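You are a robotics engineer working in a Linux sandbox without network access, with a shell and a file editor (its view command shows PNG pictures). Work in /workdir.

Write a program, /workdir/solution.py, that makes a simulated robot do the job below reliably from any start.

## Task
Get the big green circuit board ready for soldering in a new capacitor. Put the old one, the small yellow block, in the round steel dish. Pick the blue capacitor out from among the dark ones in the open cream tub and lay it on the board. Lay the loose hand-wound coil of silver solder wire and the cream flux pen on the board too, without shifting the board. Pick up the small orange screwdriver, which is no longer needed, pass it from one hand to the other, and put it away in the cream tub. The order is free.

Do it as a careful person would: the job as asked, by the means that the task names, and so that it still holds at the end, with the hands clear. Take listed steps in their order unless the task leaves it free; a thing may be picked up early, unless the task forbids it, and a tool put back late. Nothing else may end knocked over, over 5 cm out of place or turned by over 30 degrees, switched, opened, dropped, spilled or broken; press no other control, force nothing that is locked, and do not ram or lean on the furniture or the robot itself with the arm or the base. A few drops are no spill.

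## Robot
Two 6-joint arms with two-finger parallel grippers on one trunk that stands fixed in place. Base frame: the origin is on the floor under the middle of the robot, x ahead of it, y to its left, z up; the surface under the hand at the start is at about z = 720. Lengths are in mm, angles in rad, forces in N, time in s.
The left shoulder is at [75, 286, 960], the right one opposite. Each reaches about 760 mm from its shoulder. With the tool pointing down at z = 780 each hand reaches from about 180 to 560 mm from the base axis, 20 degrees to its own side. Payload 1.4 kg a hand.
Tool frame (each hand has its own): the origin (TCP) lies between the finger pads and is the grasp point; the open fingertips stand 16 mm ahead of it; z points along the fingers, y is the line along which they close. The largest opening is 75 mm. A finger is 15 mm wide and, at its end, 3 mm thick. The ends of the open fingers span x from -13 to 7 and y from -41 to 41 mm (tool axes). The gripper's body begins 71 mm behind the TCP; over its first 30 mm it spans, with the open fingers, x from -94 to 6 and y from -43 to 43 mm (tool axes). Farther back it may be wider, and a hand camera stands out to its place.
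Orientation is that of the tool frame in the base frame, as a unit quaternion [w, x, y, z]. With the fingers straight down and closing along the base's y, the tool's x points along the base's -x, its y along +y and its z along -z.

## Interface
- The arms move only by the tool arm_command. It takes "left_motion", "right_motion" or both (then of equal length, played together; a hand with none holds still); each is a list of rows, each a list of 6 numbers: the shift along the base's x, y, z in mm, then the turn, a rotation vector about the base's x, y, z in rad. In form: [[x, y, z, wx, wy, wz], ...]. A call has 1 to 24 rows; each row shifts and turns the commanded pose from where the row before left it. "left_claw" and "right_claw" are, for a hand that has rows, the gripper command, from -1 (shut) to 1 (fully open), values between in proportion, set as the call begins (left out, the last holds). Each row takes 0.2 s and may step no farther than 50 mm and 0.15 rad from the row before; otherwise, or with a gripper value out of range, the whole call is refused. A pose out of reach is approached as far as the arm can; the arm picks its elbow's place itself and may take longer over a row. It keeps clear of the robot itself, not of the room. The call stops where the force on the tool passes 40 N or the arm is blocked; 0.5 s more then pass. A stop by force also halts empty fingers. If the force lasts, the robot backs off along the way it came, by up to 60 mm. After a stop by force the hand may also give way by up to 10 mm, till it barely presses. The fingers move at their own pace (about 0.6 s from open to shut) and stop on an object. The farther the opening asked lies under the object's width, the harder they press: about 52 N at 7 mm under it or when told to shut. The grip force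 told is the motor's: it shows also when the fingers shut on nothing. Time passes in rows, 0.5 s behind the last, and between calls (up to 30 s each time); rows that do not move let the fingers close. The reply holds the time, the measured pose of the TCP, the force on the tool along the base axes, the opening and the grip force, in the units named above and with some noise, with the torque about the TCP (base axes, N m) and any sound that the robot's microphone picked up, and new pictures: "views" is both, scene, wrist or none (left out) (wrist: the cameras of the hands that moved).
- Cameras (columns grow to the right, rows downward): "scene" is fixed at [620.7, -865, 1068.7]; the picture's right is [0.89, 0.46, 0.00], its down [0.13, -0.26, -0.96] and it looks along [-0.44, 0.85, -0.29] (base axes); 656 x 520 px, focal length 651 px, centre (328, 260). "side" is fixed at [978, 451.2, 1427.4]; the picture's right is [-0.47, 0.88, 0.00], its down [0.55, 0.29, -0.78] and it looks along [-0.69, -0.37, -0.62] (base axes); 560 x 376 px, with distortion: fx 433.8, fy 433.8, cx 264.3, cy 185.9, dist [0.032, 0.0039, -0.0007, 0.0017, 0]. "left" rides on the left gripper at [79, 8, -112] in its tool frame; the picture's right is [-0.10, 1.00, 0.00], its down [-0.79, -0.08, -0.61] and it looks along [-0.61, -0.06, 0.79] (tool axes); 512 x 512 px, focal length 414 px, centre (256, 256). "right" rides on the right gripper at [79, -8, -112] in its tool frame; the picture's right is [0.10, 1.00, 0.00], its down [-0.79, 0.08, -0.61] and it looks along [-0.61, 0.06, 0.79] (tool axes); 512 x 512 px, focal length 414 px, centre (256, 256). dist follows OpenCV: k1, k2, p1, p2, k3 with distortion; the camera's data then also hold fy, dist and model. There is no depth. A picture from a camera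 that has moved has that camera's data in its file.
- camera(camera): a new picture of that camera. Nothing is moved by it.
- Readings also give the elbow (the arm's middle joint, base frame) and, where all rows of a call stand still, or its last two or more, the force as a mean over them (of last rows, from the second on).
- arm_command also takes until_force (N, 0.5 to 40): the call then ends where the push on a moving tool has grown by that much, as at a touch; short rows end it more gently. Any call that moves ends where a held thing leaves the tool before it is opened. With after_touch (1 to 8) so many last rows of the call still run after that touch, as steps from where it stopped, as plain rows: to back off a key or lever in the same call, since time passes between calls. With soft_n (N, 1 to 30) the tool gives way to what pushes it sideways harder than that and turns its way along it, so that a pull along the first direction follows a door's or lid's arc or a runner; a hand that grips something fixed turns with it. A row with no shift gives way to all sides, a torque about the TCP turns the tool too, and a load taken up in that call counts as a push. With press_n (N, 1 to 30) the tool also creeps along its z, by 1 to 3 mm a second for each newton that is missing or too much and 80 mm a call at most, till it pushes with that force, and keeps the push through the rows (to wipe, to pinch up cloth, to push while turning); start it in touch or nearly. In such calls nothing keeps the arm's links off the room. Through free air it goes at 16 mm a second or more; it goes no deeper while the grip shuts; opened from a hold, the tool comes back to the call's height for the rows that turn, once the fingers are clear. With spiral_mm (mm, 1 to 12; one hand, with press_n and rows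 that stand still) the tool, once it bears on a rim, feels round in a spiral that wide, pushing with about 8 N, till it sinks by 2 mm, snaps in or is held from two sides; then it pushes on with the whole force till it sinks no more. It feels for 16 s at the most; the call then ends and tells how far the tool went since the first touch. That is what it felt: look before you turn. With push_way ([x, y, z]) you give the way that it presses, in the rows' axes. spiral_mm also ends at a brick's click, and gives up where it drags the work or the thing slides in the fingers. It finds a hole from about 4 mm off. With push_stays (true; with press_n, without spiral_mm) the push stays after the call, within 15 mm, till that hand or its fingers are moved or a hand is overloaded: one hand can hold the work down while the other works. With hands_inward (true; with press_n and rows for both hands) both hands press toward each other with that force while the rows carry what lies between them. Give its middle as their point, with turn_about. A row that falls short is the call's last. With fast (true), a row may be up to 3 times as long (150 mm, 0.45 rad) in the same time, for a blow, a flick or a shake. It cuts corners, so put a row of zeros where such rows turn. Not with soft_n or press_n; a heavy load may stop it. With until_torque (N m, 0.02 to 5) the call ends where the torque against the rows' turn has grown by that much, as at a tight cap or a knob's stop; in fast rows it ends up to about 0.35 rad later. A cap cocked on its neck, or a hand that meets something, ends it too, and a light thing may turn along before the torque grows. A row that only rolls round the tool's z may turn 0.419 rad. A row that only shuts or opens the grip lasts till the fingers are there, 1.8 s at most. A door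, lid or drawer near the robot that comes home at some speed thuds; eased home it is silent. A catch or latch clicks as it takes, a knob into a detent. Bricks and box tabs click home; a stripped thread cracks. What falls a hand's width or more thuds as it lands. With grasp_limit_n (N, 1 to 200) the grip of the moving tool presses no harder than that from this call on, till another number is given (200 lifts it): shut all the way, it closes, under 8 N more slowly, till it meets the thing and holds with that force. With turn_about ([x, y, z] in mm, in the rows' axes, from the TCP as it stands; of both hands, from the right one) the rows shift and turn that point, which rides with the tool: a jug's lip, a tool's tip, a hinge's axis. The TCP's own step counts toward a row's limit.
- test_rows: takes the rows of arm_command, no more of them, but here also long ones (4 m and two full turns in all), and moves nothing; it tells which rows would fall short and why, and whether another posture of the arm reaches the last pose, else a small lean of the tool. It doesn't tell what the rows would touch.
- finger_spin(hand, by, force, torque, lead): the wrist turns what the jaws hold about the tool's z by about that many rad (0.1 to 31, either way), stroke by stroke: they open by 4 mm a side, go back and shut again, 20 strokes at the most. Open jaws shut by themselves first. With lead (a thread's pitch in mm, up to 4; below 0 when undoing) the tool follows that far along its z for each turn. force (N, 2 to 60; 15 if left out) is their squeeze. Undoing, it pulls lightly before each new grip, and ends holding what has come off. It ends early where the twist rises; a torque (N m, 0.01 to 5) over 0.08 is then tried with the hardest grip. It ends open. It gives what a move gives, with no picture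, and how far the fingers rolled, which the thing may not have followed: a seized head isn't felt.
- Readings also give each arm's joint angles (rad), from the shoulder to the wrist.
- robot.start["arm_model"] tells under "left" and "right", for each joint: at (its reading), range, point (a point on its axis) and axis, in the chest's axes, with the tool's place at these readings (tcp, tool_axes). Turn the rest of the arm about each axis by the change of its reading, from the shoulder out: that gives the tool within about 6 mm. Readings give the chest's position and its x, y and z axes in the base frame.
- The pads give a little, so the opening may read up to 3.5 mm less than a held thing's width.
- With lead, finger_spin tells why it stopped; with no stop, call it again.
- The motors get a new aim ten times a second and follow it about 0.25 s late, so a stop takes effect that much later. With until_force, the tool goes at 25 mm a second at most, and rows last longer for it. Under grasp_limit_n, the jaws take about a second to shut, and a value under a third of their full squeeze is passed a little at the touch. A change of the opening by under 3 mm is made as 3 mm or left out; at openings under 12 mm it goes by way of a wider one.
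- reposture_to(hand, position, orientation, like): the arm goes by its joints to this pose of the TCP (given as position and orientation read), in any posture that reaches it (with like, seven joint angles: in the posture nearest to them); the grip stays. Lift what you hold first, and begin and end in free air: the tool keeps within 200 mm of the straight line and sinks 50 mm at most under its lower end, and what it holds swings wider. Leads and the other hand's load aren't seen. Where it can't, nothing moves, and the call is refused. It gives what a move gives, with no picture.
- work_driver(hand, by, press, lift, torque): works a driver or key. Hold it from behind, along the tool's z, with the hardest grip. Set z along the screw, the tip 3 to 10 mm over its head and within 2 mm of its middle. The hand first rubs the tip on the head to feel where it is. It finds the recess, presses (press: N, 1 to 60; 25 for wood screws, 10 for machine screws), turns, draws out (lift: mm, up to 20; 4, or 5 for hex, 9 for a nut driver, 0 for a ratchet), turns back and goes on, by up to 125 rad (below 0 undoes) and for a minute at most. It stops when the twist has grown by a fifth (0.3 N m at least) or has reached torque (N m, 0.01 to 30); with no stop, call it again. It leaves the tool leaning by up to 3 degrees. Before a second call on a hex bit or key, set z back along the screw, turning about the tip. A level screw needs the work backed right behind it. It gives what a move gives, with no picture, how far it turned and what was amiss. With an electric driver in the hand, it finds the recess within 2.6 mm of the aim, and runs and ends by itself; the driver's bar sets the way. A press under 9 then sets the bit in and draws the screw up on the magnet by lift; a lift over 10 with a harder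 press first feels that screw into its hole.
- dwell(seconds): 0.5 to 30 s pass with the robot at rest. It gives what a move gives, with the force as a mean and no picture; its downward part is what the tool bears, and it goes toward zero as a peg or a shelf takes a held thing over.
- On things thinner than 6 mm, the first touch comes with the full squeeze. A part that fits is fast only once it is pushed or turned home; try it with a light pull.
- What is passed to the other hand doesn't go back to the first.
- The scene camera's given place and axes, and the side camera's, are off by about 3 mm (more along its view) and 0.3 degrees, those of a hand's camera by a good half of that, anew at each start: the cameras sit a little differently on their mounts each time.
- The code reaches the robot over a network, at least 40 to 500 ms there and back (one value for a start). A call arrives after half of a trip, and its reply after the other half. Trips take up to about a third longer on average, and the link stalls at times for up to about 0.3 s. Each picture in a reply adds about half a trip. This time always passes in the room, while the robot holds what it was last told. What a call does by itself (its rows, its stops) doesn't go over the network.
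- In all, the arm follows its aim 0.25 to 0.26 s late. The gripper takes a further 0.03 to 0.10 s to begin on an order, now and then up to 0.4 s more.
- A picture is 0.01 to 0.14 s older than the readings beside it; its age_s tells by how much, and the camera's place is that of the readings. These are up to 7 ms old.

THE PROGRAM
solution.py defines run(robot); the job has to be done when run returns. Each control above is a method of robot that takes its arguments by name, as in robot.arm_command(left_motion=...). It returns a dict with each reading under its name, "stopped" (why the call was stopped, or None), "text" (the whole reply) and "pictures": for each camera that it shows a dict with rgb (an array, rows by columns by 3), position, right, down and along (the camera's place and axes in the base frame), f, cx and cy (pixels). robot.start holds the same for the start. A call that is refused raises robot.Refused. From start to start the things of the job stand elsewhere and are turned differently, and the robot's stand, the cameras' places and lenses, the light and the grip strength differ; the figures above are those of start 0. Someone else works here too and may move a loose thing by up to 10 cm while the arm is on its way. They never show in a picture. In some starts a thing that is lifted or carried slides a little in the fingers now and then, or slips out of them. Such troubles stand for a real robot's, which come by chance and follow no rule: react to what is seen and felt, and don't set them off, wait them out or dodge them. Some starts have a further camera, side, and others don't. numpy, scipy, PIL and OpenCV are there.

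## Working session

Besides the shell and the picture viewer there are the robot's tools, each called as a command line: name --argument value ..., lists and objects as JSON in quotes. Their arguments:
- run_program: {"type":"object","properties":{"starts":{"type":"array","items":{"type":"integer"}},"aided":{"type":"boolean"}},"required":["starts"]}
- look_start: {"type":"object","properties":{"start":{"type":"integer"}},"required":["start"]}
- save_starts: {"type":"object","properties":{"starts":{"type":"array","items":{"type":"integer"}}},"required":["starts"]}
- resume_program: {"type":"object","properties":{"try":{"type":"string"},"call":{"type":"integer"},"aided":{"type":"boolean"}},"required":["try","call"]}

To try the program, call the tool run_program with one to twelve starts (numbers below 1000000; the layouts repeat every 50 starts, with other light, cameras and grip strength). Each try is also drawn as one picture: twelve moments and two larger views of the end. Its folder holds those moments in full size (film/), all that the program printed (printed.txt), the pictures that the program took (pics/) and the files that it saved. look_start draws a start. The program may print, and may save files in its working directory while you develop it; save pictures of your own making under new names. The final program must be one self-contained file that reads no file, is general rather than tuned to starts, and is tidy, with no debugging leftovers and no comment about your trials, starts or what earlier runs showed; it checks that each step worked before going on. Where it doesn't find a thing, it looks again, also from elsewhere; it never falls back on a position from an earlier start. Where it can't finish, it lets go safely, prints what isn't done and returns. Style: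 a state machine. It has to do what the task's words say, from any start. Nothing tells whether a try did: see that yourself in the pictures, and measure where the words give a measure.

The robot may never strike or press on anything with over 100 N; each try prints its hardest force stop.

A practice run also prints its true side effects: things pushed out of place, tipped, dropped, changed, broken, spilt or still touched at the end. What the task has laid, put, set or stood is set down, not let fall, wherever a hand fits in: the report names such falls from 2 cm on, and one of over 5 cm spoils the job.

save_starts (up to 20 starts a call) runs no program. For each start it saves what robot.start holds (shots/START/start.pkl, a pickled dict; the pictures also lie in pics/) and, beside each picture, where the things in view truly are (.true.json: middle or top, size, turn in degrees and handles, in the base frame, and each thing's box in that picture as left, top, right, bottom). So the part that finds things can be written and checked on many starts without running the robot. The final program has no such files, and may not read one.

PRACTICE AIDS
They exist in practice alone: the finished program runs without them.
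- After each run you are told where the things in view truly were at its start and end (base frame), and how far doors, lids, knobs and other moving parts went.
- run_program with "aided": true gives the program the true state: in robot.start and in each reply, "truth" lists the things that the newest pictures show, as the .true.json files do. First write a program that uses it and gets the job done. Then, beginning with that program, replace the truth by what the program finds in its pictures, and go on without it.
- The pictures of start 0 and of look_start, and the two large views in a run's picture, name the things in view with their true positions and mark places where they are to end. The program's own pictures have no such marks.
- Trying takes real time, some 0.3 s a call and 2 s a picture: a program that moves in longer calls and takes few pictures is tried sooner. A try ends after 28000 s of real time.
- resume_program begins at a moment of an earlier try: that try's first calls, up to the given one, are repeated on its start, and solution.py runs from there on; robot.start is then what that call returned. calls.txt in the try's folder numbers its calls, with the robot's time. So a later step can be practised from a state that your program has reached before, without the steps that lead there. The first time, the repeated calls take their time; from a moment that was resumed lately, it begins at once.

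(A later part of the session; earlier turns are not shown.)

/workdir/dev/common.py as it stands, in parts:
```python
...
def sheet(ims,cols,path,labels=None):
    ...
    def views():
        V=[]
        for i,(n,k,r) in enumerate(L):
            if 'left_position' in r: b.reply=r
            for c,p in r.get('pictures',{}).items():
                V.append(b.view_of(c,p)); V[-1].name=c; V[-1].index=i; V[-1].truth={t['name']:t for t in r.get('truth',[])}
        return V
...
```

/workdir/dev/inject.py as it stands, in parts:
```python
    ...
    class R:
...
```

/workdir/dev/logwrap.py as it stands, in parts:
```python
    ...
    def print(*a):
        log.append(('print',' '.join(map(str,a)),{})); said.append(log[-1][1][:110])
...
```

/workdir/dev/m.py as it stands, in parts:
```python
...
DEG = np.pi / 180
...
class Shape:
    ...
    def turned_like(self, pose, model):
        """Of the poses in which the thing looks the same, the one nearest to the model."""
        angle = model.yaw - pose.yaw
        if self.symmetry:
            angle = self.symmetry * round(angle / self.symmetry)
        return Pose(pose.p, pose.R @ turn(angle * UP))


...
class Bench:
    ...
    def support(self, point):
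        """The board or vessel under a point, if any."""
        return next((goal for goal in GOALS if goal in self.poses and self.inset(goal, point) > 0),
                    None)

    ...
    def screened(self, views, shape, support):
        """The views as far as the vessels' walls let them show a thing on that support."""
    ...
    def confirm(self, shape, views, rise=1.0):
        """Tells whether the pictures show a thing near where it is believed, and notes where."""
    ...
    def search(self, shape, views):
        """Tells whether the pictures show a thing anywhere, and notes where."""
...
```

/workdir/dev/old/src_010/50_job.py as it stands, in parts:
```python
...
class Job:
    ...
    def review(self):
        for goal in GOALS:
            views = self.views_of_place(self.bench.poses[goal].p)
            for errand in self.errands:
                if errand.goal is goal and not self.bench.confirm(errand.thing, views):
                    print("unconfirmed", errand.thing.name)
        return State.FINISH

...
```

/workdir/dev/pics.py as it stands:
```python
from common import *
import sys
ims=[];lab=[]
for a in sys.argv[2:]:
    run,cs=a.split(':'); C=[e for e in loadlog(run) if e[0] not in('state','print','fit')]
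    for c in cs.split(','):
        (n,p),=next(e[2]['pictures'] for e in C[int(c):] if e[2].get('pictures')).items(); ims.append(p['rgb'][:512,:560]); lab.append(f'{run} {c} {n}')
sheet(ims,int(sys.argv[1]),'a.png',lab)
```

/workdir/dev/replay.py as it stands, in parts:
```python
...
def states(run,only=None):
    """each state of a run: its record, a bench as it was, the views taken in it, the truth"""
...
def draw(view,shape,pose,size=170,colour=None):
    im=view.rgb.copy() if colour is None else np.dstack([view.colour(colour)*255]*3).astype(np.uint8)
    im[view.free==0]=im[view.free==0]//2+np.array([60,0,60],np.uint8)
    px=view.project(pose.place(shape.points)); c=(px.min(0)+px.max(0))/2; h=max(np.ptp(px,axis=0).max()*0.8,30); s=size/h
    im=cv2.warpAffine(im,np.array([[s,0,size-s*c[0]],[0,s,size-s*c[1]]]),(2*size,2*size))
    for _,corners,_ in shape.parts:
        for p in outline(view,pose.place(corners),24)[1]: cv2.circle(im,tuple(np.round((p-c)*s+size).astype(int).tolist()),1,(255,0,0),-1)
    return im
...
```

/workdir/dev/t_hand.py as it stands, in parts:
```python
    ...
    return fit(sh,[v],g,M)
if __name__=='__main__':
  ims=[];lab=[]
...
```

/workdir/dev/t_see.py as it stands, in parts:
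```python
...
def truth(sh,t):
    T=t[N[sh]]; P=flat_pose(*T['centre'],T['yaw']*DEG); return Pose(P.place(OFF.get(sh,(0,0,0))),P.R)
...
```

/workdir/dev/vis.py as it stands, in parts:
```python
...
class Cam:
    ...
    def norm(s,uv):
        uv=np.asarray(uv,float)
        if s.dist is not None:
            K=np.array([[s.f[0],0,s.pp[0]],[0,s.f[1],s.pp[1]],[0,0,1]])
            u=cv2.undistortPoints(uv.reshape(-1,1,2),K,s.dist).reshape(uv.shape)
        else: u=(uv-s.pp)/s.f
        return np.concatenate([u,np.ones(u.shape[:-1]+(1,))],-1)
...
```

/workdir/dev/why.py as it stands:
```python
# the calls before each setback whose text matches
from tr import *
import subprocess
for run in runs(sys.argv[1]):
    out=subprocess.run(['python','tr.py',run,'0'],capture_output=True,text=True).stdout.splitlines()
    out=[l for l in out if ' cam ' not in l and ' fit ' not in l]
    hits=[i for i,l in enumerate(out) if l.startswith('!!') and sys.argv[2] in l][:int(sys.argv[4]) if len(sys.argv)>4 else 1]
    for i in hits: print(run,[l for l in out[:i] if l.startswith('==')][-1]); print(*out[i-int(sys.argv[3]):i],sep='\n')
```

run_program --starts '[10,11,12,14,19,20]' --aided true

```text
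start 10: the program ran to its end; ended at 900 s after 507 calls; force stops 0; side effects: small driver was dropped, not set down; orange screwdriver was let fall 10 cm into its place; picture: runs/015_start10/film.png
truly, at the start (base frame, mm): yellow film capacitor middle [424.0, -195.0, 727.0], turned 115.0 degrees; steel dish middle [546.0, -166.0, 744.0], turned 29.0 degrees; blue film capacitor middle [332.0, 43.0, 752.0], turned -41.0 degrees; green circuit board middle [378.0, 324.0, 731.0], turned -172.0 degrees; hand coil of solder middle [541.0, 397.0, 728.0], turned -75.0 degrees; flux pen middle [378.0, -303.0, 728.0], turned 150.0 degrees; orange screwdriver middle [357.0, -380.0, 726.0], turned 175.0 degrees; open parts tub middle [366.0, 16.0, 755.0], turned -82.0 degrees; black one-point-five microfarad capacitor middle [353.0, -25.0, 730.0], turned 9.0 degrees; brown four microfarad capacitor middle [410.0, 59.0, 755.0], turned -9.0 degrees; black eight microfarad capacitor middle [322.0, 35.0, 733.0], turned -81.0 degrees; black one microfarad capacitor middle [417.0, 10.0, 752.0], turned 1.0 degrees; black point-three microfarad capacitor middle [362.0, 46.0, 732.0], turned -79.0 degrees; brown five microfarad capacitor middle [409.0, 50.0, 734.0], turned -1.0 degrees; black two microfarad capacitor middle [421.0, 7.0, 733.0], turned 4.0 degrees; black wire offcut middle [523.0, -164.0, 726.0]
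truly, at the end (base frame, mm): yellow film capacitor middle [545.0, -163.0, 735.0], turned 179.0 degrees; steel dish middle [546.0, -166.0, 744.0], turned 29.0 degrees; blue film capacitor middle [375.0, 351.0, 754.0], turned -65.0 degrees; green circuit board middle [378.0, 324.0, 731.0], turned -172.0 degrees; hand coil of solder middle [353.0, 399.0, 746.0], turned -131.0 degrees; flux pen middle [390.0, 253.0, 760.0], turned 70.0 degrees; orange screwdriver middle [373.0, -10.0, 737.0], turned 156.0 degrees; open parts tub middle [366.0, 16.0, 755.0], turned -82.0 degrees; forty-seven ohm resistor middle [550.0, 593.0, 725.0], turned -82.0 degrees; copper wire coil middle [646.0, 436.0, 775.0], turned -72.0 degrees; green nine-volt battery middle [620.0, 598.0, 728.0], turned -100.0 degrees; rusty flat file middle [615.0, -344.0, 726.0], turned 164.0 degrees; grey wire coil middle [652.0, 388.0, 775.0], turned -63.0 degrees; grey cable hank middle [648.0, 414.0, 749.0], turned -73.0 degrees; board brush middle [609.0, 665.0, 728.0], turned 2.0 degrees; red screwdriver middle [713.0, -318.0, 736.0], turned -6.0 degrees
truly, parts that move: solder pump button slides from 0 (shut) to 3 (open) mm: -0 at the start, -0 to -0 on the way, -0 at the end; long-nose pliers handle turns from 0 (shut) to 32 (open) degrees: -0 at the start, -0 to -0 on the way, -0 at the end; wire strippers handle turns from 0 (shut) to 32 (open) degrees: -0 at the start, -0 to -0 on the way, -0 at the end
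13 ['yellow capacitor: it has slipped from the fingers', 'blue capacitor: it has slipped from the fingers', 'blue capacitor: no hand can take it and bring it to its place', 'flux pen: stopped in row 5 (right hand): the force on the tool changed by as much as was asked; the commanded ', 'flux pen: it has slipped from the fingers', 'screwdriver: it has slipped from the fingers']

start 11: the program ran to its end; ended at 656 s after 291 calls; force stops 1, the hardest at 40 N; side effects: none; picture: runs/015_start11/film.png
truly, at the start (base frame, mm): yellow film capacitor middle [470.0, -221.0, 727.0], turned -143.0 degrees; steel dish middle [614.0, -104.0, 747.0], turned -77.0 degrees; blue film capacitor middle [435.0, -58.0, 752.0], turned 126.0 degrees; green circuit board middle [399.0, 329.0, 731.0], turned 18.0 degrees; hand coil of solder middle [574.0, 378.0, 728.0], turned 90.0 degrees; flux pen middle [352.0, -287.0, 728.0], turned -152.0 degrees; orange screwdriver middle [489.0, -378.0, 726.0], turned -69.0 degrees; open parts tub middle [407.0, -24.0, 755.0], turned 85.0 degrees; black one microfarad capacitor middle [359.0, -7.0, 752.0], turned 168.0 degrees; black two microfarad capacitor middle [356.0, -3.0, 733.0], turned 171.0 degrees; brown four microfarad capacitor middle [355.0, -56.0, 755.0], turned 158.0 degrees; black one-point-five microfarad capacitor middle [429.0, 13.0, 730.0], turned 176.0 degrees; brown five microfarad capacitor middle [358.0, -47.0, 734.0], turned 166.0 degrees; black point-three microfarad capacitor middle [404.0, -55.0, 732.0], turned 88.0 degrees; black eight microfarad capacitor middle [446.0, -52.0, 733.0], turned 86.0 degrees; red test probe middle [580.0, 74.0, 731.0], turned -74.0 degrees
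truly, at the end (base frame, mm): yellow film capacitor middle [622.0, -104.0, 737.0], turned -150.0 degrees; steel dish middle [614.0, -104.0, 747.0], turned -77.0 degrees; blue film capacitor middle [396.0, 328.0, 756.0], turned 98.0 degrees; green circuit board middle [399.0, 329.0, 731.0], turned 18.0 degrees; hand coil of solder middle [346.0, 407.0, 757.0], turned -179.0 degrees; flux pen middle [419.0, 248.0, 748.0], turned -112.0 degrees; orange screwdriver middle [412.0, 34.0, 729.0], turned 1.0 degrees; open parts tub middle [407.0, -24.0, 755.0], turned 85.0 degrees; forty-seven ohm resistor middle [600.0, 593.0, 725.0], turned -82.0 degrees; copper wire coil middle [696.0, 436.0, 775.0], turned -72.0 degrees; rusty flat file middle [665.0, -344.0, 726.0], turned 164.0 degrees; green nine-volt battery middle [670.0, 598.0, 728.0], turned -100.0 degrees
truly, parts that move: solder pump button slides from 0 (shut) to 3 (open) mm: -0 at the start, -0 to -0 on the way, -0 at the end; long-nose pliers handle turns from 0 (shut) to 32 (open) degrees: -0 at the start, -0 to -0 on the way, -0 at the end
4 ['yellow capacitor: it has slipped from the fingers', 'blue capacitor: it has slipped from the fingers', 'flux pen: it has slipped from the fingers', 'screwdriver: it has slipped from the fingers']

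start 12: the program ran to its end; ended at 1010 s after 580 calls; force stops 0; side effects: cap blue was dropped, not set down; small driver was dropped, not set down; blue film capacitor was let fall 10 cm into its place; orange screwdriver was let fall 12 cm into its place; picture: runs/015_start12/film.png
truly, at the start (base frame, mm): yellow film capacitor middle [462.0, -360.0, 727.0], turned -165.0 degrees; steel dish middle [563.0, -230.0, 744.0], turned 74.0 degrees; blue film capacitor middle [376.0, -120.0, 752.0], turned 142.0 degrees; green circuit board middle [372.0, 201.0, 731.0], turned 0.0 degrees; hand coil of solder middle [543.0, 344.0, 728.0], turned 83.0 degrees; flux pen middle [406.0, -371.0, 728.0], turned 95.0 degrees; orange screwdriver middle [420.0, -520.0, 726.0], turned -138.0 degrees; open parts tub middle [340.0, -95.0, 755.0], turned 102.0 degrees; brown four microfarad capacitor middle [299.0, -141.0, 755.0], turned 174.0 degrees; black one microfarad capacitor middle [289.0, -92.0, 752.0], turned -176.0 degrees; black two microfarad capacitor middle [285.0, -89.0, 733.0], turned -173.0 degrees; brown five microfarad capacitor middle [299.0, -131.0, 734.0], turned -178.0 degrees; black one-point-five microfarad capacitor middle [351.0, -53.0, 730.0], turned -168.0 degrees; black point-three microfarad capacitor middle [346.0, -125.0, 732.0], turned 104.0 degrees; black eight microfarad capacitor middle [385.0, -112.0, 733.0], turned 102.0 degrees; black wire offcut middle [523.0, -264.0, 726.0]
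truly, at the end (base frame, mm): yellow film capacitor middle [566.0, -229.0, 735.0], turned 179.0 degrees; steel dish middle [563.0, -230.0, 744.0], turned 74.0 degrees; blue film capacitor middle [416.0, 11.0, 738.0], turned 87.0 degrees; green circuit board middle [372.0, 201.0, 731.0], turned 0.0 degrees; hand coil of solder middle [348.0, 297.0, 757.0], turned 155.0 degrees; flux pen middle [371.0, 126.0, 749.0], turned -104.0 degrees; orange screwdriver middle [327.0, -73.0, 729.0], turned 175.0 degrees; open parts tub middle [340.0, -95.0, 755.0], turned 102.0 degrees; forty-seven ohm resistor middle [550.0, 493.0, 725.0], turned -82.0 degrees; rusty flat file middle [615.0, -444.0, 726.0], turned 164.0 degrees; black wire offcut middle [523.0, -264.0, 726.0]; red screwdriver middle [713.0, -418.0, 736.0], turned -6.0 degrees; green nine-volt battery middle [620.0, 498.0, 728.0], turned -100.0 degrees; board brush middle [609.0, 565.0, 728.0], turned 2.0 degrees; brown four microfarad capacitor middle [299.0, -141.0, 755.0], turned 174.0 degrees; brown five microfarad capacitor middle [299.0, -132.0, 734.0], turned -178.0 degrees
truly, parts that move: long-nose pliers handle turns from 0 (shut) to 32 (open) degrees: -0 at the start, -0 to -0 on the way, -0 at the end; solder pump button slides from 0 (shut) to 3 (open) mm: -0 at the start, -0 to -0 on the way, -0 at the end; solder pump plunger slides from 0 (shut) to 32 (open) mm: -0 at the start, -0 to -0 on the way, -0 at the end; wire strippers handle turns from 0 (shut) to 32 (open) degrees: -0 at the start, -0 to -0 on the way, -0 at the end
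18 ['yellow capacitor: it has slipped from the fingers', 'blue capacitor: it has slipped from the fingers', 'blue capacitor: it has shifted', 'flux pen: it has slipped from the fingers', 'screwdriver: it has slipped from the fingers', 'screwdriver: the fingers met something above it']

start 14: the program ran to its end; ended at 572 s after 320 calls; force stops 0; side effects: none; picture: runs/015_start14/film.png
truly, at the start (base frame, mm): yellow film capacitor middle [458.0, -226.0, 727.0], turned 25.0 degrees; steel dish middle [614.0, -204.0, 747.0], turned -77.0 degrees; blue film capacitor middle [427.0, -111.0, 752.0], turned 140.0 degrees; green circuit board middle [433.0, 234.0, 731.0], turned -3.0 degrees; hand coil of solder middle [577.0, 255.0, 728.0], turned 104.0 degrees; flux pen middle [318.0, -322.0, 728.0], turned -94.0 degrees; orange screwdriver middle [476.0, -417.0, 726.0], turned -16.0 degrees; open parts tub middle [392.0, -85.0, 755.0], turned 99.0 degrees; brown four microfarad capacitor middle [349.0, -129.0, 755.0], turned 172.0 degrees; brown five microfarad capacitor middle [350.0, -120.0, 734.0], turned 180.0 degrees; black one microfarad capacitor middle [341.0, -80.0, 752.0], turned -178.0 degrees; black point-three microfarad capacitor middle [396.0, -116.0, 732.0], turned 102.0 degrees; black two microfarad capacitor middle [337.0, -77.0, 733.0], turned -175.0 degrees; black one-point-five microfarad capacitor middle [405.0, -44.0, 730.0], turned -170.0 degrees; black eight microfarad capacitor middle [436.0, -103.0, 733.0], turned 100.0 degrees; black wire offcut middle [573.0, -264.0, 726.0]
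truly, at the end (base frame, mm): yellow film capacitor middle [617.0, -198.0, 738.0], turned 46.0 degrees; steel dish middle [614.0, -204.0, 747.0], turned -77.0 degrees; blue film capacitor middle [430.0, 246.0, 757.0], turned 90.0 degrees; green circuit board middle [433.0, 232.0, 731.0], turned -3.0 degrees; hand coil of solder middle [442.0, 356.0, 760.0], turned 68.0 degrees; flux pen middle [412.0, 139.0, 747.0], turned 74.0 degrees; orange screwdriver middle [455.0, -72.0, 729.0], turned -78.0 degrees; open parts tub middle [392.0, -85.0, 755.0], turned 99.0 degrees; forty-seven ohm resistor middle [600.0, 493.0, 725.0], turned -82.0 degrees; brown four microfarad capacitor middle [349.0, -129.0, 755.0], turned 172.0 degrees; board brush middle [659.0, 565.0, 728.0], turned 2.0 degrees; black wire offcut middle [573.0, -264.0, 726.0]; rusty flat file middle [665.0, -444.0, 726.0], turned 164.0 degrees; brown five microfarad capacitor middle [350.0, -120.0, 734.0], turned 180.0 degrees; red screwdriver middle [763.0, -418.0, 736.0], turned -6.0 degrees
truly, parts that move: solder pump button slides from 0 (shut) to 3 (open) mm: -0 at the start, -0 to -0 on the way, -0 at the end; long-nose pliers handle turns from 0 (shut) to 32 (open) degrees: -0 at the start, -0 to -0 on the way, -0 at the end; solder pump plunger slides from 0 (shut) to 32 (open) mm: -0 at the start, -0 to -0 on the way, -0 at the end; wire strippers handle turns from 0 (shut) to 32 (open) degrees: -0 at the start, -0 to -0 on the way, -0 at the end
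5 ['yellow capacitor: it has slipped from the fingers', 'coil of solder: it has slipped from the fingers', 'blue capacitor: it has slipped from the fingers', 'flux pen: it has slipped from the fingers', 'screwdriver: it has slipped from the fingers']

start 19: the program ran to its end; ended at 784 s after 392 calls; force stops 0; side effects: small driver was dropped, not set down; orange screwdriver was let fall 10 cm into its place; picture: runs/015_start19/film.png
truly, at the start (base frame, mm): yellow film capacitor middle [412.0, -291.0, 727.0], turned -101.0 degrees; steel dish middle [549.0, -186.0, 744.0], turned 117.0 degrees; blue film capacitor middle [390.0, -38.0, 752.0], turned -158.0 degrees; green circuit board middle [328.0, 285.0, 731.0], turned 179.0 degrees; hand coil of solder middle [533.0, 420.0, 728.0], turned 111.0 degrees; flux pen middle [285.0, -264.0, 728.0], turned -98.0 degrees; orange screwdriver middle [366.0, -427.0, 726.0], turned -98.0 degrees; open parts tub middle [351.0, -56.0, 755.0], turned 161.0 degrees; black one-point-five microfarad capacitor middle [321.0, -25.0, 730.0], turned -108.0 degrees; black one microfarad capacitor middle [322.0, -98.0, 752.0], turned -116.0 degrees; black eight microfarad capacitor middle [388.0, -26.0, 733.0], turned 162.0 degrees; black two microfarad capacitor middle [318.0, -100.0, 733.0], turned -113.0 degrees; black point-three microfarad capacitor middle [380.0, -67.0, 732.0], turned 164.0 degrees; brown four microfarad capacitor middle [369.0, -115.0, 755.0], turned -126.0 degrees; brown five microfarad capacitor middle [361.0, -110.0, 734.0], turned -118.0 degrees; red test probe middle [530.0, 24.0, 731.0], turned -74.0 degrees
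truly, at the end (base frame, mm): yellow film capacitor middle [546.0, -185.0, 735.0], turned -118.0 degrees; steel dish middle [549.0, -186.0, 744.0], turned 117.0 degrees; blue film capacitor middle [328.0, 304.0, 755.0], turned -95.0 degrees; green circuit board middle [328.0, 285.0, 731.0], turned 179.0 degrees; hand coil of solder middle [339.0, 400.0, 742.0], turned 67.0 degrees; flux pen middle [342.0, 199.0, 761.0], turned -109.0 degrees; orange screwdriver middle [337.0, -41.0, 729.0], turned -126.0 degrees; open parts tub middle [352.0, -56.0, 755.0], turned 161.0 degrees; forty-seven ohm resistor middle [550.0, 543.0, 725.0], turned -82.0 degrees; rusty flat file middle [615.0, -394.0, 726.0], turned 164.0 degrees; board brush middle [609.0, 615.0, 728.0], turned 2.0 degrees; copper wire coil middle [646.0, 386.0, 775.0], turned -72.0 degrees; red screwdriver middle [713.0, -368.0, 736.0], turned -6.0 degrees; black wire offcut middle [523.0, -214.0, 726.0]; brown four microfarad capacitor middle [370.0, -115.0, 755.0], turned -127.0 degrees; grey cable hank middle [648.0, 364.0, 749.0], turned -73.0 degrees
truly, parts that move: long-nose pliers handle turns from 0 (shut) to 32 (open) degrees: -0 at the start, -0 to -0 on the way, -0 at the end; wire strippers handle turns from 0 (shut) to 32 (open) degrees: -0 at the start, -0 to -0 on the way, -0 at the end; solder pump button slides from 0 (shut) to 3 (open) mm: -0 at the start, -0 to -0 on the way, -0 at the end
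11 ['blue capacitor: it has slipped from the fingers', 'flux pen: stopped in row 5 (right hand): the force on the tool changed by as much as was asked; the commanded ', 'flux pen: it has slipped from the fingers', 'screwdriver: it has slipped from the fingers', 'screwdriver: the fingers met something above it', 'Not done: the screwdriver is not at the tub.']

start 20: the program ran to its end; ended at 1029 s after 501 calls; force stops 0; side effects: cap blue was dropped, not set down; picture: runs/015_start20/film.png
truly, at the start (base frame, mm): yellow film capacitor middle [394.0, -340.0, 727.0], turned 57.0 degrees; steel dish middle [507.0, -252.0, 744.0], turned -75.0 degrees; blue film capacitor middle [288.0, -87.0, 752.0], turned 85.0 degrees; green circuit board middle [263.0, 325.0, 731.0], turned -175.0 degrees; hand coil of solder middle [501.0, 241.0, 728.0], turned -95.0 degrees; flux pen middle [309.0, -281.0, 728.0], turned 100.0 degrees; orange screwdriver middle [380.0, -427.0, 726.0], turned -39.0 degrees; open parts tub middle [289.0, -43.0, 755.0], turned 45.0 degrees; black one microfarad capacitor middle [264.0, 1.0, 752.0], turned 127.0 degrees; brown four microfarad capacitor middle [228.0, -33.0, 755.0], turned 117.0 degrees; black eight microfarad capacitor middle [300.0, -90.0, 733.0], turned 45.0 degrees; black two microfarad capacitor middle [264.0, 6.0, 733.0], turned 130.0 degrees; black point-three microfarad capacitor middle [267.0, -64.0, 732.0], turned 47.0 degrees; brown five microfarad capacitor middle [236.0, -29.0, 734.0], turned 125.0 degrees; black one-point-five microfarad capacitor middle [330.0, -30.0, 730.0], turned 135.0 degrees; black wire offcut middle [473.0, -264.0, 726.0]
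truly, at the end (base frame, mm): yellow film capacitor middle [411.0, -330.0, 727.0], turned 44.0 degrees; steel dish middle [507.0, -252.0, 744.0], turned -75.0 degrees; blue film capacitor middle [231.0, 114.0, 729.0], turned 142.0 degrees; green circuit board middle [263.0, 325.0, 731.0], turned -175.0 degrees; hand coil of solder middle [282.0, 414.0, 744.0], turned 1.0 degrees; flux pen middle [250.0, 270.0, 759.0], turned 80.0 degrees; orange screwdriver middle [307.0, -32.0, 738.0], turned 122.0 degrees; open parts tub middle [288.0, -44.0, 755.0], turned 45.0 degrees; forty-seven ohm resistor middle [500.0, 493.0, 725.0], turned -82.0 degrees; rusty flat file middle [565.0, -444.0, 726.0], turned 164.0 degrees; green nine-volt battery middle [570.0, 498.0, 728.0], turned -100.0 degrees; board brush middle [559.0, 565.0, 728.0], turned 2.0 degrees; red screwdriver middle [663.0, -418.0, 736.0], turned -6.0 degrees; black wire offcut middle [473.0, -264.0, 726.0]; copper wire coil middle [596.0, 336.0, 775.0], turned -72.0 degrees; grey wire offcut middle [616.0, -551.0, 725.0]
truly, parts that move: long-nose pliers handle turns from 0 (shut) to 32 (open) degrees: -0 at the start, -0 to -0 on the way, -0 at the end; wire strippers handle turns from 0 (shut) to 32 (open) degrees: -0 at the start, -0 to -0 on the way, -0 at the end; solder pump button slides from 0 (shut) to 3 (open) mm: -0 at the start, -0 to -0 on the way, -0 at the end; crocodile clip jaw turns from 0 (shut) to 24 (open) degrees: -0 at the start, -0 to -0 on the way, -0 at the end; solder pump plunger slides from 0 (shut) to 32 (open) mm: -0 at the start, -0 to -0 on the way, -0 at the end
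19 ['yellow capacitor: it has slipped from the fingers', 'yellow capacitor: the yellow capacitor is not in sight', 'coil of solder: it has slipped from the fingers', 'blue capacitor: it has slipped from the fingers', 'blue capacitor: it has shifted', 'flux pen: it has slipped from the fingers']
```

```bash
cd /workdir/dev && for s in 10 12 19 20; do python tr.py 015_start$s | sed -e 's/recover@[0-9]*//; s/choose@[0-9]* //' | cut -c1-130 | tr '\n' ' ' | sed -e 's/capacitor//g; s/from the fingers//g; s/the fingers //g; s/screwdriver//g' ; echo; echo; done; python why.py '015*' 'stopped in row' 4
```

```text
survey@0  aim:yell@21 grasp@27 lift@31 !! yellow : it has slipped    find:yell@36 aim:yell@45 grasp@51 lift@55 carry@59 set_down@63 check@68  aim:coil@74 sound@79 grasp@82 lift@86 carry@90 set_down@94 check@99  aim:blue@105 grasp@109 lift@113 carry@117 !! blue : it has slipped    find:blue@120 aim:blue@131 !! blue : no hand can take it and bring it to its place   find:blue@131 aim:blue@164 grasp@169 lift@173 carry@175 set_down@179 check@184  aim:flux@189 grasp@194 !! flux pen: stopped in row 5 (right hand): the force on the tool changed by as much as was asked; the comm find:flux@199 aim:flux@209 grasp@213 lift@217 carry@221 !! flux pen: it has slipped    find:flux@224 aim:flux@233 grasp@237 lift@241 carry@245 set_down@250 check@255  aim:scre@260 grasp@266 lift@270 pass_over@274 carry@285 !! : it has slipped    find:scre@289 !! : the  is not in sight   find:scre@322 !! : the  is not in sight   find:scre@356 !! : the  is not in sight   find:scre@390 !! : the  is not in sight   find:scre@424 !! : the  is not in sight   find:scre@458 !! : the  is not in sight   review@492 finish@506 !! Not done: the  is not at the tub.  

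survey@0  aim:yell@21 grasp@26 lift@30 !! yellow : it has slipped    find:yell@35 aim:yell@45 grasp@49 lift@53 carry@57 set_down@61 check@66  aim:coil@72 sound@77 grasp@80 lift@84 carry@88 set_down@92 check@97  aim:blue@102 grasp@106 lift@110 carry@113 !! blue : it has slipped    find:blue@116 aim:blue@127 !! blue : it has shifted   find:blue@132 aim:blue@143 !! blue : it has shifted   find:blue@150 aim:blue@161 !! blue : it has shifted   find:blue@168 aim:blue@202 !! blue : it has shifted   find:blue@208 aim:blue@242 !! blue : it has shifted   find:blue@248 aim:blue@282 !! blue : it has shifted   aim:flux@288 grasp@295 lift@299 !! flux pen: it has slipped    find:flux@305 aim:flux@314 grasp@318 lift@322 carry@326 set_down@331 check@336  aim:scre@341 grasp@346 lift@350 pass_over@354 carry@366 !! : it has slipped    find:scre@370 aim:scre@383 grasp@389 !! : met something above it   find:scre@394 !! : the  is not in sight   find:scre@432 !! : the  is not in sight   find:scre@466 !! : the  is not in sight   find:scre@500 !! : the  is not in sight   find:scre@534 !! : the  is not in sight   review@568 finish@579 !! Not done: the blue  is not at the circuit board. !! Not done: the  is not at the tub. 

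survey@0  aim:yell@21 grasp@26 lift@30 carry@34 set_down@38 check@43  aim:coil@49 sound@54 grasp@57 lift@61 carry@65 set_down@69 check@74  aim:blue@79 grasp@83 lift@87 carry@90 !! blue : it has slipped    find:blue@93 aim:blue@104 grasp@108 lift@112 carry@115 set_down@119 check@124  aim:flux@129 grasp@134 !! flux pen: stopped in row 5 (right hand): the force on the tool changed by as much as was asked; the comm find:flux@139 aim:flux@149 grasp@153 lift@157 carry@161 !! flux pen: it has slipped    find:flux@164 aim:flux@171 grasp@175 lift@179 carry@183 set_down@187 check@192  aim:scre@197 grasp@202 lift@206 pass_over@210 carry@221 !! : it has slipped    find:scre@226 aim:scre@239 grasp@245 !! : met something above it   find:scre@250 aim:scre@264 grasp@269 !! : met something above it   find:scre@273 aim:scre@289 grasp@295 !! : met something above it   find:scre@300 aim:scre@314 grasp@318 !! : met something above it   find:scre@323 aim:scre@339 grasp@345 !! : met something above it   find:scre@350 aim:scre@364 grasp@369 !! : met something above it   review@373 finish@391 !! Not done: the  is not at the tub.  

survey@0  aim:yell@21 grasp@26 lift@30 carry@34 !! yellow : it has slipped    find:yell@37 !! yellow : the yellow  is not in sight   find:yell@66 !! yellow : the yellow  is not in sight   find:yell@96 !! yellow : the yellow  is not in sight   find:yell@126 !! yellow : the yellow  is not in sight   find:yell@156 !! yellow : the yellow  is not in sight   find:yell@186 !! yellow : the yellow  is not in sight   aim:coil@216 sound@221 grasp@226 lift@230 !! coil of solder: it has slipped    find:coil@236 aim:coil@243 sound@248 grasp@253 lift@257 carry@261 set_down@265 check@270  aim:blue@275 grasp@280 lift@284 carry@287 !! blue : it has slipped    find:blue@291 aim:blue@298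 !! blue : it has shifted   find:blue@303 aim:blue@313 !! blue : it has shifted   find:blue@319 aim:blue@326 !! blue : it has shifted   find:blue@332 aim:blue@340 !! blue : it has shifted   find:blue@346 aim:blue@354 !! blue : it has shifted   find:blue@360 aim:blue@368 !! blue : it has shifted   aim:flux@374 grasp@380 lift@384 carry@388 !! flux pen: it has slipped    find:flux@391 aim:flux@398 grasp@402 lift@406 carry@410 set_down@414 check@419  aim:scre@424 grasp@429 lift@433 pass_over@437 !! : it has slipped    find:scre@440 aim:scre@448 grasp@452 lift@457 pass_over@461 carry@473 set_down@478 check@483  review@489 finish@500 !! Not done: the yellow  is not at the steel dish. !! Not done: the blue  is not at the ci 

015_start10 == grasp flux pen (370 -302 733)
== grasp flux pen (370 -302 733)
195 r 6 (6 -5 -18) uf -> (368.7 -301.9 759.5) F (-2 0 2) w36.6  T(378 -303 728)
196 r 5 (0 1 -15) uf -> (369.5 -302.6 745.3) F (-0 0 3) w36.6  T(378 -303 728)
197 r 5 (1 1 -17) uf -> (368.7 -302.0 735.5) F (-2 -1 3) w36.7 stopped in row 5 (right hand): the force on the tool changed by as muc T(378 -303 728)
015_start19 == grasp flux pen (286 -267 736)
== grasp flux pen (286 -267 736)
135 r 5 (1 5 -18) uf -> (285.8 -267.4 762.4) F (-0 -1 3) w36.7  T(285 -264 728)
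136 r 5 (0 -0 -15) uf -> (285.0 -266.9 746.2) F (-1 -1 4) w36.7  T(285 -264 728)
137 r 5 (3 -1 -16) uf -> (284.8 -266.0 738.5) F (1 0 0) w36.7 stopped in row 5 (right hand): the force on the tool changed by as muc T(285 -264 728)
```

```bash
cd /workdir/dev && python pics.py 4 015_start10:124,295,297 015_start12:132,389 015_start19:245 015_start20:303,41; python tr.py 015_start12 116 150 | grep -E "fit|==|!!|cam"; python tr.py 015_start20 291 320 | grep -E "fit|==|!!|cam"
```

```text
!! blue capacitor: it has slipped from the fingers
== recover blue capacitor (365 220 776)
== choose blue capacitor None
== find blue capacitor None
117 cam left T(416 11 738) 88 t25
118 cam right T(416 11 738) 88 t25
119 cam scene T(416 11 738) 88 t25
120 cam side T(416 11 738) 88 t25
   fit circuit board 4 (364.4 201.2 745.0) 178 0.69 1.31
123 cam left T(416 11 738) 88 t25
125 cam left T(416 11 738) 88 t25
127 cam left T(416 11 738) 88 t25
   fit blue capacitor 3 (408.8 12.7 736.8) 83 0.68 1.21
   fit blue capacitor 18 (408.8 12.7 736.8) 83 0.00 0.00
   fit blue capacitor 3 (408.5 12.9 737.5) 84 0.68 1.21
== aim blue capacitor None
131 cam left T(416 11 738) 88 t25
   fit blue capacitor 1 (409.3 19.4 736.7) 87 0.60 0.33
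   fit blue capacitor 1 (408.1 -2.9 738.1) 91 0.58 0.48
!! blue capacitor: it has shifted
== recover blue capacitor None
== choose blue capacitor None
== find blue capacitor None
139 cam right T(416 11 738) 88 t25
141 cam right T(416 11 738) 88 t25
143 cam right T(416 11 738) 88 t25
   fit blue capacitor 3 (412.1 16.9 730.9) 160 0.41 0.67
   fit blue capacitor 18 (412.1 16.9 730.9) 160 0.00 0.00
   fit blue capacitor 3 (407.0 14.3 737.3) 173 0.70 1.10
== aim blue capacitor None
149 cam left T(416 11 738) 88 t25
   fit blue capacitor 1 (404.3 2.4 737.6) 176 0.57 0.42
   fit blue capacitor 1 (408.1 -2.2 737.8) 90 0.53 0.48
!! blue capacitor: it has shifted
== recover blue capacitor None
== choose blue capacitor None
== find blue capacitor None
!! blue capacitor: it has slipped from the fingers
== recover blue capacitor (254 326 773)
== choose blue capacitor None
== find blue capacitor None
294 cam left T(306 131 729) 142 t0
296 cam left T(306 131 729) 142 t0
298 cam left T(306 131 729) 142 t0
   fit blue capacitor 3 (298.5 135.2 750.9) 51 0.42 1.21
   fit blue capacitor 18 (298.5 135.2 750.9) 51 0.00 0.00
   fit blue capacitor 3 (300.8 127.5 729.8) 51 0.52 1.08
== aim blue capacitor None
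302 cam left T(231 114 729) 142 t0
   fit blue capacitor 1 (300.8 127.5 729.8) -129 0.00 0.00
   fit blue capacitor 1 (241.2 118.5 729.8) 141 1.00 0.50
!! blue capacitor: it has shifted
== recover blue capacitor None
== choose blue capacitor None
== find blue capacitor None
309 cam left T(231 114 729) 142 t0
311 cam left T(231 114 729) 142 t0
313 cam left T(231 114 729) 142 t0
   fit blue capacitor 3 (221.8 119.8 775.7) 50 0.50 1.54
   fit blue capacitor 18 (221.8 119.8 775.7) 50 0.00 0.00
   fit blue capacitor 3 (222.1 119.8 774.1) 49 0.50 1.54
== aim blue capacitor None
318 cam left T(231 114 729) 142 t0
   fit blue capacitor 1 (220.9 111.1 774.0) -135 0.06 0.10
   fit blue capacitor 1 (254.4 151.0 771.1) 54 0.59 0.31
!! blue capacitor: it has shifted
== recover blue capacitor None
== choose blue capacitor None
== find blue capacitor None
```

View /workdir/dev/a.png

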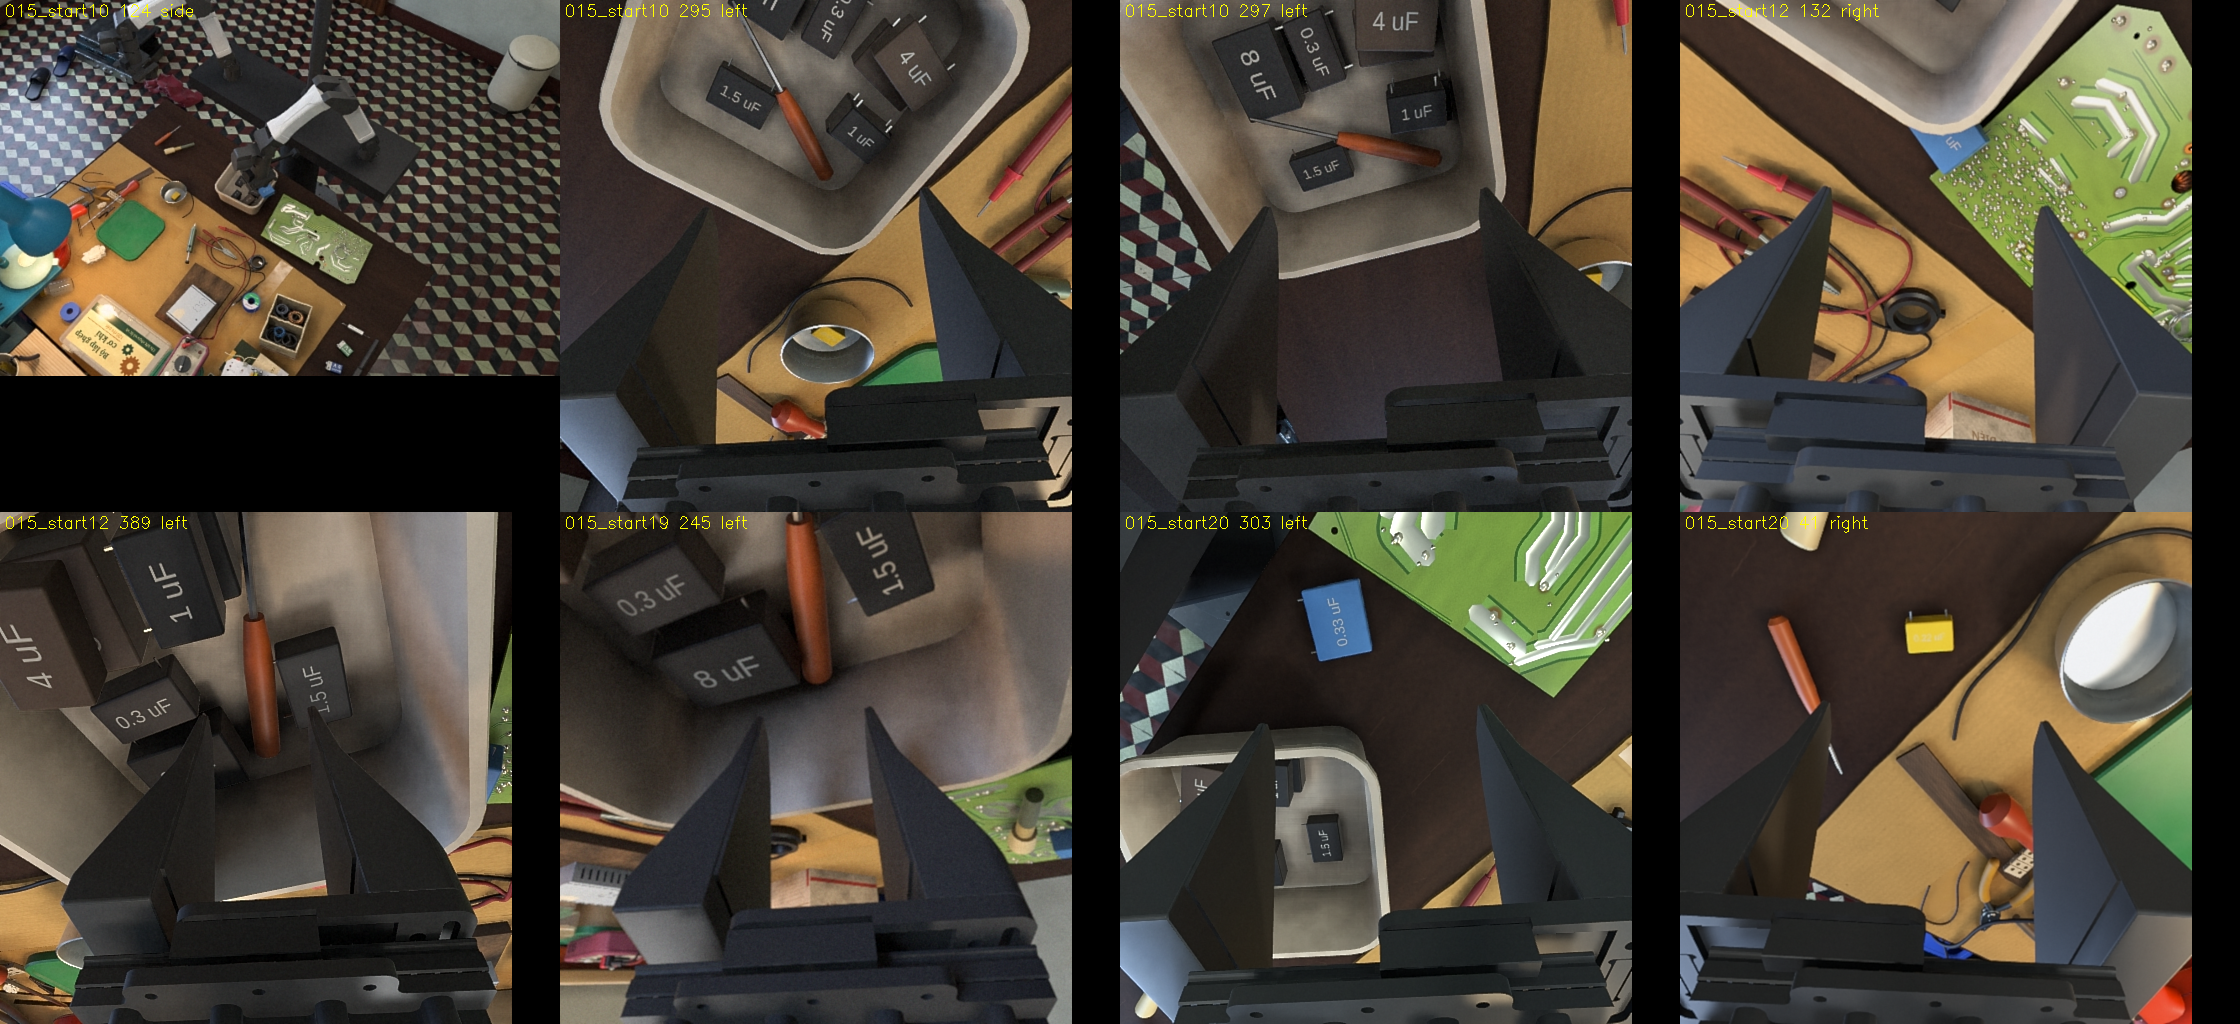

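```bash
cd /workdir/dev && cat replay.py; python tr.py 015_start10 289 323 | grep -E "fit scr|==|!!|cam" | awk 'NR<22'; python tr.py 015_start12 394 410 | grep -E "fit scr|==|!!|cam" | tail -8;  python tr.py 015_start20 303 314 | grep -v fit; python tr.py 013_start24 60 64
```

```text
from tr import *
def states(run,only=None):
    """each state of a run: its record, a bench as it was, the views taken in it, the truth"""
    L=loadlog(run); b=Body(type('R',(),{'start':L[0][2]})); out=[]; truth={}
    final=[k for n,k,r in L if n=='state'][-1]
    for h in HANDS: b.arms[h].errors=final['errors'][h]
    b.camera_errors=dict(final['cams']); call=0
    for n,k,r in L:
        if n=='state':
            B=Bench(); B.level=k['level']; B.poses={NM[s]:Pose(*p) for s,p in k['poses'].items()}
            S=type('S',(),dict(k,bench=B,views=[],thing=NM.get(k['thing']),call=call,body=b,run=run))
            for c in ('plan','held'):
                if k[c]: setattr(S,c,Contact(k[c]['cost'],k[c]['hand'],Hold(*k[c]['hold']),Pose(*k[c]['thing']),Pose(*k[c]['tool']),40))
            out.append(S)
            if len(out)==1: r=L[0][2]
        elif n not in('print','fit','start'): call+=1
        if not out: continue
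        if 'left_position' in r: b.reply=r
        for sh in N:
            T,tilt=tpose(sh,r)
            if T: truth[sh]=T
        if only is None or out[-1].name in only:
          for c,p in r.get('pictures',{}).items():
            v=b.view_of(c,p); v.name=c; v.truth=dict(truth); v.call=call; out[-1].views.append(v)
    return out
def draw(view,shape,pose,size=170,colour=None):
    im=view.rgb.copy() if colour is None else np.dstack([view.colour(colour)*255]*3).astype(np.uint8)
    im[view.free==0]=im[view.free==0]//2+np.array([60,0,60],np.uint8)
    px=view.project(pose.place(shape.points)); c=(px.min(0)+px.max(0))/2; h=max(np.ptp(px,axis=0).max()*0.8,30); s=size/h
    im=cv2.warpAffine(im,np.array([[s,0,size-s*c[0]],[0,s,size-s*c[1]]]),(2*size,2*size))
    for _,corners,_ in shape.parts:
        for p in outline(view,pose.place(corners),24)[1]: cv2.circle(im,tuple(np.round((p-c)*s+size).astype(int).tolist()),1,(255,0,0),-1)
    return im
GOAL={OLD_CAPACITOR:DISH,COIL:BOARD,NEW_CAPACITOR:BOARD,PEN:BOARD,SCREWDRIVER:TUB}
!! screwdriver: it has slipped from the fingers
== recover screwdriver (361 -35 740)
== choose screwdriver None
== find screwdriver None
290 cam left T(373 -10 737) 156 t132
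291 cam right T(373 -10 737) 156 t132
292 cam scene T(373 -10 737) 156 t132
293 cam side T(373 -10 737) 156 t132
296 cam left T(373 -10 737) 156 t132
298 cam left T(373 -10 737) 156 t132
300 cam left T(373 -10 737) 156 t132
   fit screwdriver 3 (214.5 -29.2 722.3) -89 0.10 0.09
   fit screwdriver 3 (631.1 -15.1 722.2) 37 0.06 0.06
   fit screwdriver 3 (216.3 -103.1 722.5) 91 0.25 0.09
   fit screwdriver 3 (186.7 -91.8 722.3) 91 0.12 0.08
   fit screwdriver 3 (160.0 -135.0 722.3) 92 0.24 0.11
   fit screwdriver 3 (556.8 -164.2 731.3) 10 0.00 0.00
   fit screwdriver 3 (276.3 -47.1 724.6) -77 0.00 0.00
   fit screwdriver 3 (380.3 116.9 744.6) -171 0.00 0.00
303 cam left T(373 -10 737) 156 t132
304 cam right T(373 -10 737) 156 t132
410 cam right T(327 -73 729) 175 t133
   fit screwdriver 3 (213.8 30.5 726.7) -87 0.20 0.14
   fit screwdriver 3 (217.4 -18.5 726.3) 93 0.15 0.11
   fit screwdriver 3 (369.6 148.9 750.7) -103 0.25 0.14
   fit screwdriver 3 (217.5 -43.6 726.8) 93 0.19 0.14
   fit screwdriver 3 (201.1 202.4 726.7) -80 0.23 0.08
   fit screwdriver 3 (365.1 -178.8 729.6) 10 0.00 0.00
   fit screwdriver 3 (362.9 -165.0 749.2) 2 0.06 0.08
303 l 2 (1 -2 1)  -> (296.3 123.9 787.3) F (-2 3 2) w59.8  T(231 114 729)
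== choose blue capacitor None
== find blue capacitor None
304 l 3 (3 -0 20)  -> (295.6 125.4 800.6) F (1 1 -2) w59.8  T(231 114 729)
305 l 3 (-0 -1 21)  -> (296.1 123.9 821.7) F (-1 1 -2) w59.8  T(231 114 729)
306 l 3 (-0 1 14)  -> (296.8 124.5 836.8) F (0 0 -2) w59.8  T(231 114 729)
307 l 2 (0 0 0)  -> (296.7 123.9 837.0) F (0 0 -2) w74.9  T(231 114 729)
308 l 20 (-45 -14 52)  -> (253.6 110.7 892.1) F (-3 4 -2) w74.9  T(231 114 729)
309 cam left T(231 114 729) 142 t0
310 l 12 (-6 27 -0)  -> (247.2 136.2 893.0) F (4 -5 -0) w74.9  T(231 114 729)
311 cam left T(231 114 729) 142 t0
312 l 18 (12 -15 1)  -> (260.4 118.1 895.0) F (0 -1 1) w74.9  T(231 114 729)
313 cam left T(231 114 729) 142 t0
== aim blue capacitor None
314 l 14 (-22 29 -13)  -> (233.8 149.4 879.5) F (4 -2 -1) w74.9  T(231 114 729)
60 l 4 (7 1 31)  -> (590.8 330.1 749.9) F (4 1 -2) w49.3  T(610 333 740)
61 l 3 (0 0 22)  -> (588.1 330.0 770.9) F (-6 1 -0) w49.3  T(608 333 761)
62 l 5 (0 -0 35)  -> (589.3 330.5 803.5) F (-0 -0 -2) w50.2  T(608 333 793)
63 l 4 (-1 -0 30)  -> (588.9 330.7 803.8) F (0 1 -2) w0.0 stopped in row 1 (left hand): the held thing left the tool; the comman T(613 330 728)
!! coil of solder: it has slipped from the fingers
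== recover coil of solder None
== choose coil of solder None
== find coil of solder None
64 l 3 (3 0 23)  -> (586.9 331.0 814.8) F (-0 0 -2) w0.0  T(613 330 728)
```

```bash
cd /workdir/dev && cat > t_find.py <<'E'
from replay import *
import m
def finds(pats,limit=2):
  for run in sum((runs(p) for p in pats),[]):
    S=states(run,('survey','find','aim')); first=next(s for s in S if s.name=='choose'); seen={}
    for i,s in enumerate(S):
        if s.name!='find': continue
        V=s.views
        while any(v.name=='scene' for v in V[:4]): V=V[max(k for k,v in enumerate(V[:4]) if v.name in('scene','side'))+1:]
        near=[v for v in V[:3] if v.name==V[0].name]
        T=near[-1].truth[s.thing]; key=(s.thing,tuple(T.p//10)); seen[key]=seen.get(key,0)+1
        if seen[key]>limit: continue
        B=s.bench; B.first_views=S[0].views; B.first_poses=first.bench.poses
        yield s,B,near,T,(S[i+1] if S[i+1].name=='aim' else None)
if __name__=='__main__':
  for s,B,near,T,aim in finds(sys.argv[1:]):
    ok=B.search(s.thing,near); P=s.thing.turned_like(B.poses[s.thing],T)
    t='%s %d %s n%d '%(s.run[1:].replace('_start',':'),s.call,s.thing.name[:4],len(near))+('%s %.0f tilt %.0f'%((P.p-T.p).round().astype(int),((P.yaw-T.yaw)/DEG+180)%360-180,np.arccos(min(1,P.R[2,2]))/DEG) if ok else 'NONE')
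    if ok and aim and aim.views and np.linalg.norm(aim.views[0].truth[s.thing].p-T.p)<3:
        ok=B.confirm(s.thing,aim.views); t+=' | '+(str((B.poses[s.thing].p-P.p).round().astype(int)) if ok else 'unconfirmed')
    print(' '.join(t.split()))
E
python t_find.py '015*' | paste - - ; cat > t_x.py <<'E'
from t_find import *
ims=[]
for s,B,near,T,aim in finds(['015_start10','015_start20']):
    if s.call in(289,303):
        for v in B.screened(near,s.thing,B.support(T.p)):
            ims+=[draw(v,s.thing,T,120)]+[draw(v,s.thing,T,120,p.colour) for p in (s.thing.parts*2)[:2]]
sheet(ims,9,'a.png')
E
python t_x.py
```

```text
15:10 36 yell n3 [-7 -1 -1] 1 tilt 0 | [ 0 1 -1]	15:10 120 blue n3 [ 24 1 -57] 2 tilt 0
15:10 131 blue n3 NONE	15:10 199 flux n3 [-7 0 -1] 0 tilt 0 | [ 3 -1 -1]
15:10 224 flux n3 [-6 0 -5] -1 tilt 0 | [-1 -3 -1]	15:10 289 scre n3 NONE
15:10 322 scre n3 NONE	15:11 35 yell n3 [-4 -4 3] -0 tilt 0 | [-2 -4 -1]
15:11 116 blue n3 [-3 -4 0] -1 tilt 0 | [ 1 -1 -3]	15:11 176 flux n3 [-2 -3 -6] 1 tilt 0 | [ 8 -2 0]
15:11 227 scre n3 [-4 -4 0] 0 tilt 0 | [1 2 0]	15:12 35 yell n3 [-9 -2 6] -0 tilt 0 | [-2 -2 -1]
15:12 116 blue n3 [-7 2 0] -4 tilt 0 | [ 0 -16 1]	15:12 132 blue n3 [-9 3 -1] 85 tilt 0 | [ 1 -17 0]
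15:12 305 flux n3 [-9 -2 2] 1 tilt 0 | [-1 -2 0]	15:12 370 scre n3 [-7 0 4] 0 tilt 0 | [4 0 0]
15:12 394 scre n3 NONE	15:14 35 yell n3 [-7 0 4] -0 tilt 0 | [-1 -2 -2]
15:14 90 coil n3 [-1 3 7] 0 tilt 5 | [-8 -1 0]	15:14 144 blue n3 [-6 1 2] 0 tilt 0 | [ 0 -3 -2]
15:14 200 flux n3 [-6 0 2] -1 tilt 0 | [-1 -3 -1]	15:14 247 scre n3 [-6 0 6] -1 tilt 0 | [-6 0 -1]
15:19 93 blue n3 [ 2 -1 -1] -0 tilt 5 | [ 4 0 -2]	15:19 139 flux n3 [ 0 -2 1] -1 tilt 0 | [1 0 0]
15:19 164 flux n3 [ 0 -2 1] -1 tilt 0 | [1 0 0]	15:19 226 scre n3 [33 44 4] 180 tilt 0 | [ 2 3 -1]
15:19 250 scre n3 [ 1 -2 0] -1 tilt 0 | [-2 -2 0]	15:20 37 yell n3 NONE
15:20 66 yell n3 NONE	15:20 236 coil n3 [-13 1 11] 0 tilt 0 | [-9 -1 2]
15:20 291 blue n3 [-5 -3 1] 89 tilt 0	15:20 303 blue n3 [-9 6 45] 87 tilt 0 | [32 31 -3]
15:20 319 blue n3 [-7 7 31] 90 tilt 0 | [21 21 -2]	15:20 391 flux n3 [-8 -1 2] 1 tilt 0 | [ 1 1 -1]
15:20 440 scre n3 [-10 -3 5] -1 tilt 0 | [ 7 -5 -1]	
```

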